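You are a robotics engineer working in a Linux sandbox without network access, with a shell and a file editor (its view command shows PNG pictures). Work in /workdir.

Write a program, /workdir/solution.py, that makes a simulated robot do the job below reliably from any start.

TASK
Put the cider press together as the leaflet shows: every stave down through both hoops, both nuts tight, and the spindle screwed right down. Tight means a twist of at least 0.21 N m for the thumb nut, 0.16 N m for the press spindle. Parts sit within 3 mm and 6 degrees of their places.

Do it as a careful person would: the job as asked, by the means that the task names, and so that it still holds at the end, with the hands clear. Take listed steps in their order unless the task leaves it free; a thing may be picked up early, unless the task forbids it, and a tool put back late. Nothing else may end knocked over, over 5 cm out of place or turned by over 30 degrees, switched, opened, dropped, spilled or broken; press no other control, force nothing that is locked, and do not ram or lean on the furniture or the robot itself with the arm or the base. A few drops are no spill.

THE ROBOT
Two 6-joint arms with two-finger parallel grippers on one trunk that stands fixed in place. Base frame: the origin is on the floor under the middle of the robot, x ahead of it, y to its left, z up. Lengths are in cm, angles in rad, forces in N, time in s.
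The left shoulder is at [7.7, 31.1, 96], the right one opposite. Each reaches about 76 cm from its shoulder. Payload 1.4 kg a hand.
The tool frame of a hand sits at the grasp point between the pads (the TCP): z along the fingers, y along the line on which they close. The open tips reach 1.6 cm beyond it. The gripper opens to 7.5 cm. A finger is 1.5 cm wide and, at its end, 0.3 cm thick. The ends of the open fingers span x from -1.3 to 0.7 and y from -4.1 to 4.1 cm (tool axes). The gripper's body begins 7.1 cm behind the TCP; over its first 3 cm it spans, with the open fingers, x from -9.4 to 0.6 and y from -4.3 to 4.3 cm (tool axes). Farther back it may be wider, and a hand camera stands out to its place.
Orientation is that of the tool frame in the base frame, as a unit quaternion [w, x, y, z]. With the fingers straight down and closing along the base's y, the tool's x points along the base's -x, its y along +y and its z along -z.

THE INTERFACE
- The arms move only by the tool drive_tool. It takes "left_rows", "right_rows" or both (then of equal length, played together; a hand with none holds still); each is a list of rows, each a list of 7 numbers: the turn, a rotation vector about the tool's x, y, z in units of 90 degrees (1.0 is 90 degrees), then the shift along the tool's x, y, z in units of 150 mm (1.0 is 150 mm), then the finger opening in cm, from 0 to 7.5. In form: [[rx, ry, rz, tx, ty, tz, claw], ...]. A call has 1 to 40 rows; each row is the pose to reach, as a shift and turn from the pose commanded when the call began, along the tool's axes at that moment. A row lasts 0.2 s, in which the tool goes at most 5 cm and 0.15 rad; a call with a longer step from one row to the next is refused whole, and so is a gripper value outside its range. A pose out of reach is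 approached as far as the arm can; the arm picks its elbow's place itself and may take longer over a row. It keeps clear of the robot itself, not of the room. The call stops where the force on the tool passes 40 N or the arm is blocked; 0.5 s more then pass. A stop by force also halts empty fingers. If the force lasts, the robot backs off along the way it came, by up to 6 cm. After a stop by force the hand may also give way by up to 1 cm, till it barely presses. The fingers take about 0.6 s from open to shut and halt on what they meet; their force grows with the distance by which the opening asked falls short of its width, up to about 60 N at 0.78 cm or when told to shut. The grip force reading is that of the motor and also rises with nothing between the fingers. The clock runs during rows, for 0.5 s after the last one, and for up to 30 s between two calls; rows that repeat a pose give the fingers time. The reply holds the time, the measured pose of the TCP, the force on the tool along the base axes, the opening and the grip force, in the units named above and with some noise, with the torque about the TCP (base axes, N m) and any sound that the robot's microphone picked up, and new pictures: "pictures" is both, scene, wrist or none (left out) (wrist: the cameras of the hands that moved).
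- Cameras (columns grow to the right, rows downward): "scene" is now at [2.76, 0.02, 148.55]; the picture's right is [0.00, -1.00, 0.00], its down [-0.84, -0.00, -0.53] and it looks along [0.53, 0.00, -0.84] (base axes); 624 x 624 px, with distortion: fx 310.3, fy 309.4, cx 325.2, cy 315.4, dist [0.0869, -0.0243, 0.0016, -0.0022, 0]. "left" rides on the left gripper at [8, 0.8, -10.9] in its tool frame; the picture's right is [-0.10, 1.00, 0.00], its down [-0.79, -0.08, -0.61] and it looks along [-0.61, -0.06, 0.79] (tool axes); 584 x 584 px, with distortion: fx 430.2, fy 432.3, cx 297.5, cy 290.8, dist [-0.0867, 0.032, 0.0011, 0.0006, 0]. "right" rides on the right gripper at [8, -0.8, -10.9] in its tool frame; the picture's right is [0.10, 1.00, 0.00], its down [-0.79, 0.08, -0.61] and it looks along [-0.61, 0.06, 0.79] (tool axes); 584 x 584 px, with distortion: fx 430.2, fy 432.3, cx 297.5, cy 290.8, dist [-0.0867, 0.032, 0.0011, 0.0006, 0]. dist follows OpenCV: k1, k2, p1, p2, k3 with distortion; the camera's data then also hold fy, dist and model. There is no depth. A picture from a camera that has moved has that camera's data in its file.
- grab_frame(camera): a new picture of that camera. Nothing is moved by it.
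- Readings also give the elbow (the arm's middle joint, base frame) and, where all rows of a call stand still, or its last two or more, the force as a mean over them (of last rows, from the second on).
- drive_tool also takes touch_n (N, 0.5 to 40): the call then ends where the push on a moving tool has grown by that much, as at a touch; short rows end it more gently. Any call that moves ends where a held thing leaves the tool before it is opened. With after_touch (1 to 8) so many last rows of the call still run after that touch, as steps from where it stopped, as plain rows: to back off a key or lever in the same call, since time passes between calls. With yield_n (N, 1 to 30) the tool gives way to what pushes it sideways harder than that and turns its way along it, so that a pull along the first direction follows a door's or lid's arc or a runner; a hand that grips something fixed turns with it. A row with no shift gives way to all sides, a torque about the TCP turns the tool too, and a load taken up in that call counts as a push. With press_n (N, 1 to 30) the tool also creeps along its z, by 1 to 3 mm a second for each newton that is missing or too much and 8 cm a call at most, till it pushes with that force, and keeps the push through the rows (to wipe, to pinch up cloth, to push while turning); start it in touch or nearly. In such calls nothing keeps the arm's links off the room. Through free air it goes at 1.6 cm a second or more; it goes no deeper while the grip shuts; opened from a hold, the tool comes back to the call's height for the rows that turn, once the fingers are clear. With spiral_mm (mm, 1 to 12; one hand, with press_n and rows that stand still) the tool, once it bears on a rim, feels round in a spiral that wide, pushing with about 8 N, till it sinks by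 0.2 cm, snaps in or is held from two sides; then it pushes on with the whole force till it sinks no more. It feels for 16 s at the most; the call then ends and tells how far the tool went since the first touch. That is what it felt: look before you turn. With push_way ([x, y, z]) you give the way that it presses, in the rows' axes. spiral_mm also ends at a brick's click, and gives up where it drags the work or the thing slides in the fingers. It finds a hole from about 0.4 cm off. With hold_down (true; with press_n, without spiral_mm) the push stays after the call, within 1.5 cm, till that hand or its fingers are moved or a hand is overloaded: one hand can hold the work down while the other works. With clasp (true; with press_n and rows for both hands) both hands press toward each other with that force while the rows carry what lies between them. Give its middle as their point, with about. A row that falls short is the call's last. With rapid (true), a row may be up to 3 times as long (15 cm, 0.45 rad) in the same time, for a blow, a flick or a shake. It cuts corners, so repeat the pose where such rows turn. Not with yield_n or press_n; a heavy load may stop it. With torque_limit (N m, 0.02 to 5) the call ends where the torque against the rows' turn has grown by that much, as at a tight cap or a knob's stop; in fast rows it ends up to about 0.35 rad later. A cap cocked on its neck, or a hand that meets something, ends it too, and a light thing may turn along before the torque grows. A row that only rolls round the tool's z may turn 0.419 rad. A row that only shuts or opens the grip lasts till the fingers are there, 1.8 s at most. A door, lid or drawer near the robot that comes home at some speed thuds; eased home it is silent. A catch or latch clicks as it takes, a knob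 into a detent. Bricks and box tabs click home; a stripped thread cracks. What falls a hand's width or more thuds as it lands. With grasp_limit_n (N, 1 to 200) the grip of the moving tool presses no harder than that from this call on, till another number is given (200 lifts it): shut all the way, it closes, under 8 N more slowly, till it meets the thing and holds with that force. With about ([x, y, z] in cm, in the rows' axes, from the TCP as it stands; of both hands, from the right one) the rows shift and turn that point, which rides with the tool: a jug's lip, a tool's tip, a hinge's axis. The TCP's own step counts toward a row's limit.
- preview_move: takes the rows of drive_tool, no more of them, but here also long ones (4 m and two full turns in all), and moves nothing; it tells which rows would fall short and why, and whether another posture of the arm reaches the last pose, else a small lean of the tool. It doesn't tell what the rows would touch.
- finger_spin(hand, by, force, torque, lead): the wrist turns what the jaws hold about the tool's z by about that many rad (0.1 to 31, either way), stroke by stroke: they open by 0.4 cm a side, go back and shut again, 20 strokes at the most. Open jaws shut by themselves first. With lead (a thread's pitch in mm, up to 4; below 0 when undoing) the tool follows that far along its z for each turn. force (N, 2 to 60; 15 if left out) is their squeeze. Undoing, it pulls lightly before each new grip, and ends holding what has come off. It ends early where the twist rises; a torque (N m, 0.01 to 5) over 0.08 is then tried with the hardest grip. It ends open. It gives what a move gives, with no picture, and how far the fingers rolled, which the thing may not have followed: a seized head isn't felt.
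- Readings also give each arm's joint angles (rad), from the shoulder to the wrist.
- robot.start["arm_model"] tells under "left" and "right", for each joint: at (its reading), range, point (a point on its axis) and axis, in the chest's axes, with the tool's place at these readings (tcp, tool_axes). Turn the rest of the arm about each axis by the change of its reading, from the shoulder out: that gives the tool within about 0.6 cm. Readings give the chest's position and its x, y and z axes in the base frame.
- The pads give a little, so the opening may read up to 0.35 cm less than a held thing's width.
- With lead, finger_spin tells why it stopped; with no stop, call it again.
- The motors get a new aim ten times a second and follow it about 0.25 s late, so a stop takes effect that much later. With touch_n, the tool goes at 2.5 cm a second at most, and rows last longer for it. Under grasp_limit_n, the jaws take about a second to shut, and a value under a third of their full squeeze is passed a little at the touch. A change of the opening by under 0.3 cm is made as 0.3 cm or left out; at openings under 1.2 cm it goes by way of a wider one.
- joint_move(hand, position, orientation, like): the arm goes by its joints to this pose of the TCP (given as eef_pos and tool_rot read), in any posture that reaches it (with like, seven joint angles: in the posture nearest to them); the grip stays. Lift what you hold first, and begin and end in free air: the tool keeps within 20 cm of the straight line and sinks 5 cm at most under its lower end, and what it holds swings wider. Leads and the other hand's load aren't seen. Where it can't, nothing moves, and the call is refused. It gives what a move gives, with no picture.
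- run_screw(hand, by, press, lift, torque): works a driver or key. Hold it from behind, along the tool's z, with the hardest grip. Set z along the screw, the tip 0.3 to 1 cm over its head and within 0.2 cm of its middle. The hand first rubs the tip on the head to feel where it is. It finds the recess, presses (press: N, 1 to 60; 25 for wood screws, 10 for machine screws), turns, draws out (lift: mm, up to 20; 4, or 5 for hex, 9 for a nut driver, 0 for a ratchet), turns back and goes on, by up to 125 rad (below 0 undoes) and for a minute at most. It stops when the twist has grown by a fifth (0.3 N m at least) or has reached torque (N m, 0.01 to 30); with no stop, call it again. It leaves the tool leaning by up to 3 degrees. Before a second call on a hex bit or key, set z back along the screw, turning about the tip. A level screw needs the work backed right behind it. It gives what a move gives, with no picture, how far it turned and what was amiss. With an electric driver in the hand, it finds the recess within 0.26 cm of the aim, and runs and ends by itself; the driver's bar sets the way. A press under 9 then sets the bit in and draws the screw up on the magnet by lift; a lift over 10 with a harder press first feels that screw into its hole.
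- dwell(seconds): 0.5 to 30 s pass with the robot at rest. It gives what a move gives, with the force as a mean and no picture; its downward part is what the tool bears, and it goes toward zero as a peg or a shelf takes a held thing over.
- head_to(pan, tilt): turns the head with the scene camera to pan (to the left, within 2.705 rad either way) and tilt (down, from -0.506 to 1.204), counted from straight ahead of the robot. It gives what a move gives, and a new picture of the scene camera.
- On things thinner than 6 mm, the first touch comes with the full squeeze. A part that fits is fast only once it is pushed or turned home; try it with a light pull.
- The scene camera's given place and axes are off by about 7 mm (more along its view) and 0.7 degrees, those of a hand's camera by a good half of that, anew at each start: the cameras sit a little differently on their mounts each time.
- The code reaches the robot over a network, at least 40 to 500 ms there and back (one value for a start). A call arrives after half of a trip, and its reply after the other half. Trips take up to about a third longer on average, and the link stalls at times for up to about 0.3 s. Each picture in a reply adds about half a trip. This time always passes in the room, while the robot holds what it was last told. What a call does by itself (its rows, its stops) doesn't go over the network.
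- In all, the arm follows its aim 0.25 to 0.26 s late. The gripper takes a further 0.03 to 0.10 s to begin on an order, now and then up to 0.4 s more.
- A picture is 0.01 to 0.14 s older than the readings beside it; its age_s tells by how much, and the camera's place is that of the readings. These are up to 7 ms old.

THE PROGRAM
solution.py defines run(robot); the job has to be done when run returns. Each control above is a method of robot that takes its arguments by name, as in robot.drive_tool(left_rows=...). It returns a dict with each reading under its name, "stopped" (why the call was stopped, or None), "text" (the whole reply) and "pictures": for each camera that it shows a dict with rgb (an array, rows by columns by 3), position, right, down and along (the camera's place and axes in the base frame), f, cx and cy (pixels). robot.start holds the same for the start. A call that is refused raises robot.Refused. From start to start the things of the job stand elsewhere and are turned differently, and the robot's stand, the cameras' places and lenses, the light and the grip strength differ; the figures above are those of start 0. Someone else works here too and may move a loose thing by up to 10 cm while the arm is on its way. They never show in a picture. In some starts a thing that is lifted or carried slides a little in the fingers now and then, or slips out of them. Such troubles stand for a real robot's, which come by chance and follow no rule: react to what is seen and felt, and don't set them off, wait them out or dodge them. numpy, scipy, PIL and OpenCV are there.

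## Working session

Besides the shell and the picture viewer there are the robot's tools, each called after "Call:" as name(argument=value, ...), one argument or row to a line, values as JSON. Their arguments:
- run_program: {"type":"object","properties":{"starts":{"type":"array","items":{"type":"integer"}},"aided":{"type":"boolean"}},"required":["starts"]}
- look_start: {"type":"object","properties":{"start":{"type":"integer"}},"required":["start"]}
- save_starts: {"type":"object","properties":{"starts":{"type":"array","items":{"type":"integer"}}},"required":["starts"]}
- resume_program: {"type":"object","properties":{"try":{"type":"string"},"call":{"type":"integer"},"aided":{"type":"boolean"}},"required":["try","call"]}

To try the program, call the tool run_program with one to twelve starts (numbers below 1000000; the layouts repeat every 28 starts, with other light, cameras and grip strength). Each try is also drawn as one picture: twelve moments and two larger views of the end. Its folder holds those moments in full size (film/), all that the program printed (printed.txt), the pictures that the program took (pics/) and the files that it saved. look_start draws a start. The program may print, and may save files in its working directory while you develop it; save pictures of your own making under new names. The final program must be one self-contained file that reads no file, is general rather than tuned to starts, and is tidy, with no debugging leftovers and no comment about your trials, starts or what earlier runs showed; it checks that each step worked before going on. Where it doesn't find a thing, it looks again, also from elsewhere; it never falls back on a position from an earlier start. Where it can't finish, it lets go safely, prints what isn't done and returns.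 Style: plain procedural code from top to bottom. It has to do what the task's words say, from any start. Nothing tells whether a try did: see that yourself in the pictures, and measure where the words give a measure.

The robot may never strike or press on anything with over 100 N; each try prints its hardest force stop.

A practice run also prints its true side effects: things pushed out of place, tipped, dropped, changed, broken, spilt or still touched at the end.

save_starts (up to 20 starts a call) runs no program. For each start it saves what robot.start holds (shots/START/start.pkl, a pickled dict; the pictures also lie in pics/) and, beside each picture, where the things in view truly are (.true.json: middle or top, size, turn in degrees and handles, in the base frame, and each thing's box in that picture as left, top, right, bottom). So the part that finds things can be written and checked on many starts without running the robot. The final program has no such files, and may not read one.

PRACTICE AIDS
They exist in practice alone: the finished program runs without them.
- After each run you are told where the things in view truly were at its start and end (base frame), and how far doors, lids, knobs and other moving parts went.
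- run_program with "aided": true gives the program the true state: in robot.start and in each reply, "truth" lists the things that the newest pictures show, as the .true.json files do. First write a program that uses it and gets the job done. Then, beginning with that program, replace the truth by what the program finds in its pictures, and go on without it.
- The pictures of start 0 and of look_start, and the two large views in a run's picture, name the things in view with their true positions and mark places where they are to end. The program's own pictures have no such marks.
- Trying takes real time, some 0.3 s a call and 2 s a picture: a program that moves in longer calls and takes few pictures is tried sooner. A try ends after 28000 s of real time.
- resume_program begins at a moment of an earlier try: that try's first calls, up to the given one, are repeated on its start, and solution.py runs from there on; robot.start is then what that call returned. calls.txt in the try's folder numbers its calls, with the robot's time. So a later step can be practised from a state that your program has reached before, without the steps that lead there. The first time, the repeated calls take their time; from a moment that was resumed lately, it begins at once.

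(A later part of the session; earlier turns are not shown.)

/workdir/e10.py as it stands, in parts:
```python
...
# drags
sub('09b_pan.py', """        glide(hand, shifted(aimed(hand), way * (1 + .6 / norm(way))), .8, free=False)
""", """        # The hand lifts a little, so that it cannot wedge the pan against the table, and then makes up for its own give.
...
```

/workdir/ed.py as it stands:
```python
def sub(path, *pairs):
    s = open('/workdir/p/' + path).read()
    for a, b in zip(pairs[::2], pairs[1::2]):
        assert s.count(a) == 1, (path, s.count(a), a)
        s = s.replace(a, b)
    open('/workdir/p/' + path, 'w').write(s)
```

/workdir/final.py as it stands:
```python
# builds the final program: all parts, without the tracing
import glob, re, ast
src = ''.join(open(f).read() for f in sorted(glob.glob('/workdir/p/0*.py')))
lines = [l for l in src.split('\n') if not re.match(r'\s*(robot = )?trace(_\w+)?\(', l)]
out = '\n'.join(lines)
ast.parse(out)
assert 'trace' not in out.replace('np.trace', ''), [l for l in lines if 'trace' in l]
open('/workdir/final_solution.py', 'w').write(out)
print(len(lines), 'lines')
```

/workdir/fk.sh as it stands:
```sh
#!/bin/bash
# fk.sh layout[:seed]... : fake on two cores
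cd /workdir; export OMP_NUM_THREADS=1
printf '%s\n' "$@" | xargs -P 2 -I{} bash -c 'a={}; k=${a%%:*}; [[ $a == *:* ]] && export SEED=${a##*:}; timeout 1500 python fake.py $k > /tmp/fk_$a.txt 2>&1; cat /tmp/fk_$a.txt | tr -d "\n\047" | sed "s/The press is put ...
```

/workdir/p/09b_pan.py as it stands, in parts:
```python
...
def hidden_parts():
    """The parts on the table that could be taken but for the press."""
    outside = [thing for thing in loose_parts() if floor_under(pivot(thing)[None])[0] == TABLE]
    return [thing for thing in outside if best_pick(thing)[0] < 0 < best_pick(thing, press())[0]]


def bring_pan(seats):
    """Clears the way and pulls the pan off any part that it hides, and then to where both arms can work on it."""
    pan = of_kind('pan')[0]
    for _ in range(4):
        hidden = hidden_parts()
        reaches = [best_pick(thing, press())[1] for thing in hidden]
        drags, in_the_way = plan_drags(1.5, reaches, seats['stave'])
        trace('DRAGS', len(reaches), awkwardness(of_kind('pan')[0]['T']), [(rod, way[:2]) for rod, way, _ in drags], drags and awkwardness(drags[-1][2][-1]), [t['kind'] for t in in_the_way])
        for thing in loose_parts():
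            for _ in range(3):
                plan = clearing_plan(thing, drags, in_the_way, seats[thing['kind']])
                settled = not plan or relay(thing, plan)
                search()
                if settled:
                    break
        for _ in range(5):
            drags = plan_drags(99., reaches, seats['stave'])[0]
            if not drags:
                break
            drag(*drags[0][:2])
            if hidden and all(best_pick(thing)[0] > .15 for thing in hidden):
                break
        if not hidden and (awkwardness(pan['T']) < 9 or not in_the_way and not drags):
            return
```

```bash
cd /workdir; for d in runs/048_*; do echo $d; grep -E "DRAGS|DRAG |pan at|slots|STOP|RELAY|LASSO|pulled|TROUBLE|SNAPSHOT|SLIPPED" $d/out.txt | cut -c1-150; done
```

```text
runs/048_start518
[39 62] SNAPSHOT survey call 39 real 64 cpu 10
[43 68] LASSO nut (right 0.63)
[64 115] DRAGS 1 17.96 ((-8.50 [0.00 -15.00]) (8.50 [1.55 -5.80]) (-8.50 [-3.00 5.20])) 16.07 (plunger)
[64 115] RELAY plunger right 0.92 [48.16 -34.03 74.01] [56.21 -41.21 74.00]
[77 162] DRAG -8.50 [3.88 -14.49 0.00] (right 0.02)
[85 191] pulled (-18.30 0.40 7.20) [-2.48 1.26 -0.68 0.06 0.09 0.06]
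[93 204] pan at [59.29 -19.70 73.89] [-0.48 0.55 -0.11 -0.00 -0.00 0.05] 29.32
[93 204] DRAGS 0 29.32 ((-8.50 [-4.50 7.79]) (8.50 [1.55 -5.80])) 2.66 ()
[93 204] DRAG -8.50 [-4.50 7.79 0.00] (right 0.02)
[101 242] pulled (-15.40 -14.20 5.80) [-0.97 -2.26 -0.50 -0.03 0.02 -0.12]
[111 261] pan at [56.42 -15.25 73.97] [0.08 -0.14 0.07 0.00 0.00 -0.02] 17.42
[111 261] DRAG 8.50 [1.55 -5.80 0.00] (right 0.02)
[120 290] pulled (15.00 6.20 -6.80) [0.53 1.23 -0.43 0.03 -0.00 0.05]
[128 304] pan at [57.71 -18.74 73.91] [-0.21 0.18 -0.05 -0.00 -0.00 -0.01] 2.54
[128 304] SNAPSHOT pan call 128 real 336 cpu 89
[156 361] SNAPSHOT hoop call 156 real 391 cpu 92
[156 361] slots (-9 0.21 -0.07 0.43 0.55 0.29 0.29 -9 -9 0.18)
[388 804] RELAY stave right 0.08 [48.77 21.85 74.55] [47.85 -40.19 74.00]
[402 868] RELAY stave right 0.30 [47.79 -40.22 74.00] [56.68 -5.13 74.00]
[415 923] RELAY stave right 0.34 [56.63 -5.25 74.00] [58.19 -7.04 74.00]
[428 970] RELAY stave left 0.27 [58.22 -6.99 74.00] [59.29 -2.66 74.00]
[442 1031] RELAY stave right 0.28 [59.30 -2.69 74.00] [55.29 -5.01 74.00]
[456 1088] RELAY stave right 0.23 [55.32 -5.09 74.00] [63.13 -5.12 74.00]
[469 1136] RELAY stave right 0.10 [63.17 -5.13 74.00] [49.05 -32.86 74.00]
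[482 1188] RELAY stave right 0.07 [49.10 -32.86 74.00] [47.47 -33.80 74.00]
[495 1242] RELAY stave right -0.02 [47.56 -33.79 74.00] [45.69 -3.15 74.00]
[508 1299] TROUBLE Traceback (most recent call last):
[509 1305] slots in reach [54.81 -10.04 73.93] 0.66 16.39 False
[509 1305] slots in reach [55.48 -12.46 73.93] 20.26 18.38 True
[509 1305] DRAGS 0 24.25 ((-8.50 [-2.60 1.50]) (8.50 [0.00 9.00])) 18.38 ()
[509 1305] RELAY spindle right 0.33 [74.08 -1.18 76.13] [47.38 -47.48 76.29]
[528 1367] slots in reach [55.47 -12.46 73.93] 20.24 18.37 True
[528 1367] DRAG -8.50 [-2.60 1.50 0.00] (right 0.26)
[536 1394] pulled (11.00 -0.50 -15.90) [0.97 -0.51 -0.46 -0.02 -0.04 -0.02]
[546 1420] pan at [54.61 -17.86 73.95] [-0.03 -0.11 0.02 -0.00 0.00 0.00] 21.22
[546 1420] slots in reach [54.61 -17.86 73.95] -4.83 21.22 True
[546 1420] SNAPSHOT pan call 546 real 1710 cpu 501
[546 1420] SNAPSHOT hoop call 546 real 1710 cpu 501
[546 1420] slots (-9 -9 -9 0.72 0.71 0.37 0.61 0.72 0.72 -9)
[569 1466] SNAPSHOT stave call 569 real 1757 cpu 506
[595 1517] SNAPSHOT plunger call 595 real 1812 cpu 510
[641 1594] SNAPSHOT sleeve call 641 real 1900 cpu 518
[641 1594] RELAY beam left 0.42 [68.96 25.14 73.99] [51.62 9.59 76.72]
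[684 1678] SNAPSHOT beam call 684 real 2008 cpu 532
[718 1732] STOP (right) stopped in row 4 (right hand): the held thing left the tool; the commanded pose is now the measured one ((2.90 -0.80 -0.60))
[718 1732] SLIPPED nut [63.48 -60.60 74.04] 5.73 0.00
[722 1737] RELAY nut right -0.04 [57.62 -66.73 75.63] [50.82 -43.38 75.50]
[763 1818] SNAPSHOT nut call 763 real 2170 cpu 555
[980 2322] SNAPSHOT tight call 980 real 3121 cpu 569
[1005 2361] SNAPSHOT spindle call 1005 real 3174 cpu 571
[1055 2510] SNAPSHOT end call 1055 real 3412 cpu 575
runs/048_start546
[39 70] SNAPSHOT survey call 39 real 68 cpu 11
[44 86] LASSO nut (right 0.63)
[65 133] DRAGS 1 19.30 ((-8.50 [4.92 -18.35]) (8.50 [-5.80 -1.55]) (8.50 [-7.50 12.99])) 64.49 (plunger)
[65 133] RELAY plunger right 0.92 [48.29 -33.57 74.01] [57.61 -44.14 74.00]
[78 180] DRAG -8.50 [4.92 -18.35 0.00] (right 0.02)
[85 206] STOP (right) stopped in row 12 (right hand): the force on the tool passed its limit at 40 N (the readings are from after the stop); the comma
[85 206] pulled (-3.60 -0.70 0.60) [-0.00 0.00 -0.00 -0.00 0.00 0.00]
[95 225] pan at [59.57 -13.65 74.03] [-0.58 -0.23 0.01 0.00 0.00 -0.02] 18.96
[95 225] DRAG 8.50 [3.88 -14.49 0.00] (right 0.02)
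[103 254] pulled (-7.70 10.50 0.40) [-1.12 2.45 -1.05 0.01 0.04 0.10]
[111 269] pan at [64.40 -21.06 73.96] [0.53 1.08 0.02 0.00 0.00 -0.14] 34.44
[111 269] DRAGS 0 34.44 ((-8.50 [-8.69 -2.33]) (8.50 [1.55 5.80])) 0.88 ()
[111 269] DRAG -8.50 [-8.69 -2.33 0.00] (left 0.02)
[119 307] pulled (4.10 10.80 -2.00) [1.93 2.23 -0.57 0.03 -0.01 0.13]
[123 318] STOP (right) right hand out of reach, approached as far as the arm can ((-2.60 -1.30 -2.20))
[130 335] pan at [56.81 -18.38 73.93] [0.43 2.49 -0.05 0.00 -0.00 0.28] 3.68
[130 335] DRAG 8.50 [0.00 3.00 0.00] (right 0.02)
[138 359] pulled (7.20 -2.10 -6.50) [0.36 -1.42 -0.46 -0.03 0.00 -0.06]
[147 381] pan at [56.81 -16.22 73.90] [-0.18 -0.24 -0.04 -0.00 0.00 -0.01] 10.55
[147 381] DRAG 8.50 [4.24 -4.24 0.00] (right 0.02)
[155 410] STOP (right) stopped in row 10 (right hand): the force on the tool passed its limit at 40 N (the readings are from after the stop); the comm
[155 410] pulled (-0.70 2.10 -0.70) [0.00 -0.00 0.00 -0.00 -0.00 0.00]
[159 421] STOP (left) left hand out of reach, approached as far as the arm can ((3.00 -1.00 2.50))
[165 432] pan at [58.48 -15.04 73.98] [-0.67 1.49 0.06 -0.00 -0.00 -0.14] 8.12
[165 432] DRAG -8.50 [-0.78 -2.90 0.00] (left 0.02)
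[173 455] pulled (-5.10 12.10 2.60) [0.59 1.42 -0.80 0.05 0.01 0.05]
[182 473] pan at [57.51 -16.57 73.90] [-0.04 0.54 -0.09 0.00 0.00 -0.00] 8.10
[182 473] DRAG 8.50 [0.78 -2.90 0.00] (right 0.02)
[191 504] pulled (9.00 3.60 -6.80) [-0.17 1.22 -0.76 0.03 0.03 0.06]
[199 519] pan at [58.23 -18.45 73.90] [-0.20 0.16 -0.03 -0.00 0.00 3.14] 2.34
[199 519] SNAPSHOT pan call 199 real 507 cpu 119
[227 576] SNAPSHOT hoop call 227 real 569 cpu 122
[227 576] slots (-9 0.21 -0.05 -9 0.53 0.30 0.30 -9 -9 0.16)
[457 1077] RELAY stave left 0.27 [54.03 22.12 74.60] [61.88 -2.52 74.00]
[470 1132] RELAY stave right 0.28 [61.93 -2.35 74.00] [53.60 -31.15 74.00]
[484 1195] RELAY stave right 0.30 [53.52 -31.24 74.00] [56.41 -5.56 74.00]
[497 1246] RELAY stave right 0.33 [56.43 -5.56 74.00] [64.84 -31.84 74.00]
[510 1301] RELAY stave right 0.34 [64.96 -31.81 74.00] [56.73 -29.59 74.00]
[523 1340] RELAY stave right 0.23 [56.77 -29.88 74.00] [53.24 -33.17 74.00]
[536 1382] RELAY stave right 0.15 [53.33 -33.18 74.00] [54.30 -35.52 74.00]
[549 1427] RELAY stave right 0.06 [54.29 -35.50 74.00] [52.63 -32.24 74.00]
[562 1480] RELAY stave right -0.06 [52.60 -32.20 74.00] [51.63 -32.39 74.00]
[575 1529] TROUBLE Traceback (most recent call last):
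[576 1534] slots in reach [55.49 -13.70 73.95] -173.27 19.06 False
[576 1534] slots in reach [55.54 -11.97 73.95] 178.15 18.19 False
[576 1534] slots in reach [57.04 -11.62 73.95] 177.82 19.65 False
[576 1534] slots in reach [56.77 -15.12 73.95] -165.16 21.24 False
[576 1534] slots in reach [56.21 -11.98 73.95] -165.07 18.91 False
[576 1534] slots in reach [55.40 -17.49 73.95] 174.14 21.53 True
[576 1534] DRAGS 0 24.55 ((8.50 [-2.60 1.50])) 21.53 ()
[576 1534] RELAY spindle right 0.34 [73.93 -0.89 76.23] [50.30 -69.47 76.29]
[596 1601] slots in reach [55.49 -13.68 73.95] -173.32 19.05 False
[596 1601] slots in reach [56.06 -12.59 73.95] 170.59 19.08 True
[596 1601] DRAG 8.50 [3.00 5.20 0.00] (right -0.00)
[604 1631] pulled (-15.20 -13.50 13.60) [-4.78 -4.31 0.22 -0.18 0.19 -0.00]
[612 1647] pan at [57.48 -17.29 74.00] [-0.51 -0.61 0.05 0.00 -0.00 0.05] 23.27
[612 1647] slots in reach [55.28 -12.30 74.00] -179.53 18.08 False
[612 1647] slots in reach [55.96 -13.95 74.00] -171.08 19.70 False
[612 1647] slots in reach [56.24 -12.16 74.00] -162.72 19.04 False
[612 1647] slots in reach [57.82 -12.03 74.00] -162.20 20.71 False
[612 1647] slots in reach [55.75 -12.58 74.00] -177.22 18.73 False
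[612 1647] slots in reach [56.48 -15.51 74.00] 164.65 21.15 True
[612 1647] DRAG 8.50 [-0.78 2.90 0.00] (right 0.10)
[620 1672] pulled (3.50 -7.50 -11.30) [0.60 -1.24 -0.42 -0.04 -0.02 -0.03]
[628 1685] pan at [56.55 -15.86 73.96] [-0.02 -0.19 -0.02 0.00 0.00 -0.00] 21.43
[628 1685] slots in reach [56.22 -12.35 73.96] -179.14 19.12 False
[628 1685] slots in reach [55.61 -13.14 73.96] 177.54 18.88 False
[628 1685] slots in reach [56.55 -15.86 73.96] 163.88 21.43 True
[628 1685] SNAPSHOT pan call 628 real 1904 cpu 480
[628 1685] SNAPSHOT hoop call 628 real 1904 cpu 480
[628 1685] slots (0.57 0.59 0.71 0.80 0.80 0.72 0.63 0.81 0.81 0.79)
[651 1736] SNAPSHOT stave call 651 real 1958 cpu 485
[680 1798] SNAPSHOT plunger call 680 real 2025 cpu 489
[731 1893] SNAPSHOT sleeve call 731 real 2137 cpu 496
[731 1893] RELAY beam left 0.44 [69.06 25.62 73.99] [50.65 13.39 76.75]
[741 1922] STOP (left) stopped in row 8 (left hand): the held thing left the tool; the commanded pose is now the measured one ((-0.40 0.90 -0.20))
[741 1922] SLIPPED beam [51.08 13.31 74.06] 2.99 0.00
[775 1995] SNAPSHOT beam call 775 real 2271 cpu 517
[821 2079] SNAPSHOT nut call 821 real 2382 cpu 526
[1059 2666] SNAPSHOT tight call 1059 real 3547 cpu 539
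[1087 2715] SNAPSHOT spindle call 1087 real 3605 cpu 542
[1139 2882] SNAPSHOT end call 1139 real 3847 cpu 545
```

```bash
cd /workdir && python - <<'EOF'
from ed import sub
sub('09b_pan.py', "        if not hidden and (awk", "        if not hidden + hidden_parts() and (awk")
EOF
sed -i 's/if not hidden + hidden_parts() and/if not hidden and not hidden_parts() and/' p/09b_pan.py; sed -n '/^def clearing_plan/,$p' p/09b_pan.py; python final.py && python lint.py final_solution.py; ./fk.sh $(for k in $(seq 0 27); do echo $k:9; done) > /tmp/all_fake.txt 2>&1; cut -c1-30,160-330 /tmp/all_fake.txt
```

```text
def clearing_plan(thing, drags, in_the_way, seats):
    """The best move of a part if the pan would run into it or the finished press would hide it, or None."""
    start, options = of_kind('pan')[0]['T'], pick_options(thing, thing['T'], ANY_GRIPS)
    end = drags[-1][2][-1] if drags else start
    pose_press(end)
    NOW['ghosts'] = [(BULK['press'], end)] * (thing['kind'] != 'hoop')
    needed = any(thing is other for other in in_the_way) or best_pick(thing)[0] < .08
    NOW['ghosts'] += [(BULK['pan'], T) for _, _, poses in drags for T in poses] + [(BULK['pan'], start)]
    places = free_places(thing, RESTS[thing['kind']][0], 40) if needed and options else []
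    NOW['ghosts'] = []
    onward = [max((plan['worth'] for seat in free_seats(seats) if (plan := seat_plan(thing, seat, T))), default=-1) for T in places]
    pose_press(start)
    plans = [dict(plan, worth=min(plan['worth'], worth)) for T, worth in zip(places, onward)
             if (plan := best_put(thing, options, alike(thing['kind'], T)))]
    trace('clear', thing['kind'], needed, len(places), len(plans))
    return max(plans, key=lambda plan: plan['worth'], default=None)


def gather():
    """Pulls in the small parts that are out of reach, while the hoop frame is still free for that."""
    for thing in of_kind('nut') + of_kind('sleeve'):
        for _ in range(4):
            if from_arms(pivot(thing)) > 66 and best_pick(thing, [other for other in THINGS if other is not thing])[0] < .12:
                try:
                    lasso(thing)
                except InterruptedError as mishap:
                    print('Looking again:', mishap)
                search()


def hidden_parts():
    """The parts on the table that could be taken but for the press."""
    outside = [thing for thing in loose_parts() if floor_under(pivot(thing)[None])[0] == TABLE]
    return [thing for thing in outside if best_pick(thing)[0] < 0 < best_pick(thing, press())[0]]


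def bring_pan(seats):
    """Clears the way and pulls the pan off any part that it hides, and then to where both arms can work on it."""
    pan = of_kind('pan')[0]
    for _ in range(4):
        hidden = hidden_parts()
        reaches = [best_pick(thing, press())[1] for thing in hidden]
        drags, in_the_way = plan_drags(1.5, reaches, seats['stave'])
        trace('DRAGS', len(reaches), awkwardness(of_kind('pan')[0]['T']), [(rod, way[:2]) for rod, way, _ in drags], drags and awkwardness(drags[-1][2][-1]), [t['kind'] for t in in_the_way])
        for thing in loose_parts():
            for _ in range(3):
                plan = clearing_plan(thing, drags, in_the_way, seats[thing['kind']])
                settled = not plan or relay(thing, plan)
                search()
                if settled:
                    break
        for _ in range(5):
            drags = plan_drags(99., reaches, seats['stave'])[0]
            if not drags:
                break
            drag(*drags[0][:2])
            if hidden and all(best_pick(thing)[0] > .15 for thing in hidden):
                break
        if not hidden and not hidden_parts() and (awkwardness(pan['T']) < 9 or not in_the_way and not drags):
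            return
2565 lines
unused globals ['finger_solids', 'hand_balls', 'rig_solids', 'run']
Still running in the background as job /tmp/bash_jobs.1000/20db46397976 (pid 8027).
```

```bash
cd /workdir && sed 's/The [a-z]* was tightened to a reading of 0.50 N m. //g' /tmp/all_fake.txt | sort -n | cut -c1-170
```

```text
0 9 OK    t=1206 calls=443 pics=246 cpu=75 awk 7.3 drags 4 relays [plunger, spindle, beam] minworth 0.39 drops [1.8, 1.8] strokes [150, 140, 150, 130] 
1 9 OK    t=1115 calls=422 pics=231 cpu=56 awk 10.3 drags 0 relays [sleeve, beam] minworth 0.18 drops [1.8] strokes [60, 150, 60, 100] 
2 9 OK    t=1099 calls=399 pics=229 cpu=50 awk 4.8 drags 2 relays [beam] minworth 0.59 drops [1.2] strokes [120, 160, 130, 130] 
3 9 OK    t=1110 calls=385 pics=226 cpu=81 awk 0.0 drags 1 relays [spindle] minworth 0.57 drops [0.6] strokes [200, 130, 200, 150] 
4 9 OK    t=1213 calls=449 pics=252 cpu=112 awk 6.3 drags 3 lasso 5 relays [plunger, beam, spindle] minworth 0.17 drops [1.8, 1.8, 1.8, 1.2] strokes [14
5 9 OK    t=1073 calls=392 pics=229 cpu=63 awk 0.0 drags 2 relays [plunger] minworth 0.61 drops [0.6] strokes [170, 120, 180, 140] 
6 9 OK    t=1152 calls=419 pics=236 cpu=83 awk 6.4 drags 4 relays [plunger] minworth 0.34 drops [1.2, 1.2, 1.2] strokes [150, 150, 160, 130] 
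7 9 OK    t=1177 calls=444 pics=242 cpu=113 awk 7.4 drags 2 relays [plunger, nut, spindle] minworth 0.33 drops [1.2] strokes [70, 170, 70, 120] 
8 9 OK    t=1204 calls=430 pics=243 cpu=74 awk 4.5 drags 4 relays [plunger, spindle] minworth 0.52 drops [1.2] strokes [170, 130, 180, 130] 
9 9 OK    t=1174 calls=429 pics=244 cpu=105 awk 3.6 drags 3 relays [plunger, sleeve, hoop, beam] minworth 0.44 drops [1.2] strokes [140, 150, 140, 130] 
10 9 OK    t=1242 calls=454 pics=253 cpu=155 awk 9.3 drags 4 relays [plunger, spindle, sleeve, nut, beam] minworth 0.47 drops [0.6, 1.8, 1.8, 1.8, 1.8] 
11 9 OK    t=1094 calls=363 pics=220 cpu=48 awk 6.3 drags 0 relays [spindle] minworth 0.45 drops [] strokes [160, 200, 200, 170] 
12 9 OK    t=1021 calls=360 pics=221 cpu=39 awk 4.9 drags 0 relays [spindle] minworth 0.34 drops [] strokes [130, 200, 130, 200] 
13 9 OK    t=1096 calls=385 pics=224 cpu=65 awk 0.0 drags 1 relays [plunger] minworth 0.62 drops [0.6] strokes [200, 120, 200, 140] 
14 9 OK    t=1291 calls=492 pics=264 cpu=145 awk 13.5 drags 5 lasso 1 relays [plunger, sleeve, spindle, beam] minworth 0.38 drops [0.6, 1.2, 1.8] stroke
15 9 OK    t=1090 calls=416 pics=229 cpu=57 awk 9.2 drags 2 relays [] minworth 0.41 drops [1.8] strokes [70, 150, 70, 110] 
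16 9 OK    t=1032 calls=359 pics=218 cpu=47 awk 0.4 drags 1 relays [] minworth 0.42 drops [1.2] strokes [180, 190, 200, 150] 
17 9 OK    t=1099 calls=431 pics=235 cpu=50 awk 11.8 drags 2 relays [beam] minworth 0.47 drops [1.2, 1.2, 1.8, 1.8, 1.8] strokes [60, 140, 60, 110] 
18 9 OK    t=1042 calls=392 pics=221 cpu=33 awk 10.4 drags 0 relays [] minworth 0.29 drops [1.8] strokes [150, 70, 150, 110] 
19 9 OK    t=1120 calls=385 pics=226 cpu=60 awk 0.2 drags 2 relays [hoop] minworth 0.66 drops [0.6] strokes [200, 200, 200, 140] 
20 9 OK    t=1037 calls=370 pics=223 cpu=49 awk 0.1 drags 1 relays [hoop] minworth 0.23 drops [1.2] strokes [140, 200, 140, 140] 
21 9 OK    t=1135 calls=421 pics=237 cpu=107 awk 11.1 drags 3 relays [sleeve, beam] minworth 0.41 drops [1.8, 1.8, 0.6] strokes [120, 140, 120, 120] 
22 9 OK    t=1007 calls=352 pics=215 cpu=50 awk 0.7 drags 0 relays [] minworth 0.43 drops [1.8, 0.6] strokes [200, 140, 200, 140] 
23 9 OK    t=1029 calls=374 pics=221 cpu=77 awk 0.0 drags 1 relays [beam] minworth 0.01 drops [1.2] strokes [140, 150, 140, 130] 
24 9 OK    t=1095 calls=386 pics=227 cpu=91 awk 5.6 drags 2 relays [sleeve] minworth 0.59 drops [1.2] strokes [200, 150, 200, 140] 
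25 9 OK    t=1173 calls=431 pics=245 cpu=119 awk 6.2 drags 3 relays [sleeve, hoop, beam, nut] minworth 0.48 drops [1.2] strokes [150, 120, 160, 140] 
26 9 OK    t=1119 calls=400 pics=232 cpu=87 awk 6.7 drags 2 relays [sleeve, beam] minworth 0.52 drops [] strokes [110, 200, 110, 140] 
27 9 OK    t=1039 calls=360 pics=219 cpu=46 awk 0.7 drags 1 relays [] minworth 0.04 drops [] strokes [200, 150, 200, 140] 
```

```bash
cd /workdir && python final.py && cp final_solution.py solution.py && cp final_solution.py final_049.py && rm -rf p_049 && cp -r p p_049 && md5sum solution.py && grep -n -i -E "trace|open\(|pickle|import " solution.py
```

```text
2565 lines
d6ff9d834ba2af2ecda6f0fd3c9d0484  solution.py
6:import cv2
7:import numpy as np
8:from scipy.sparse.csgraph import dijkstra
9:from scipy.spatial import ConvexHull
10:from scipy.spatial.transform import Rotation
```

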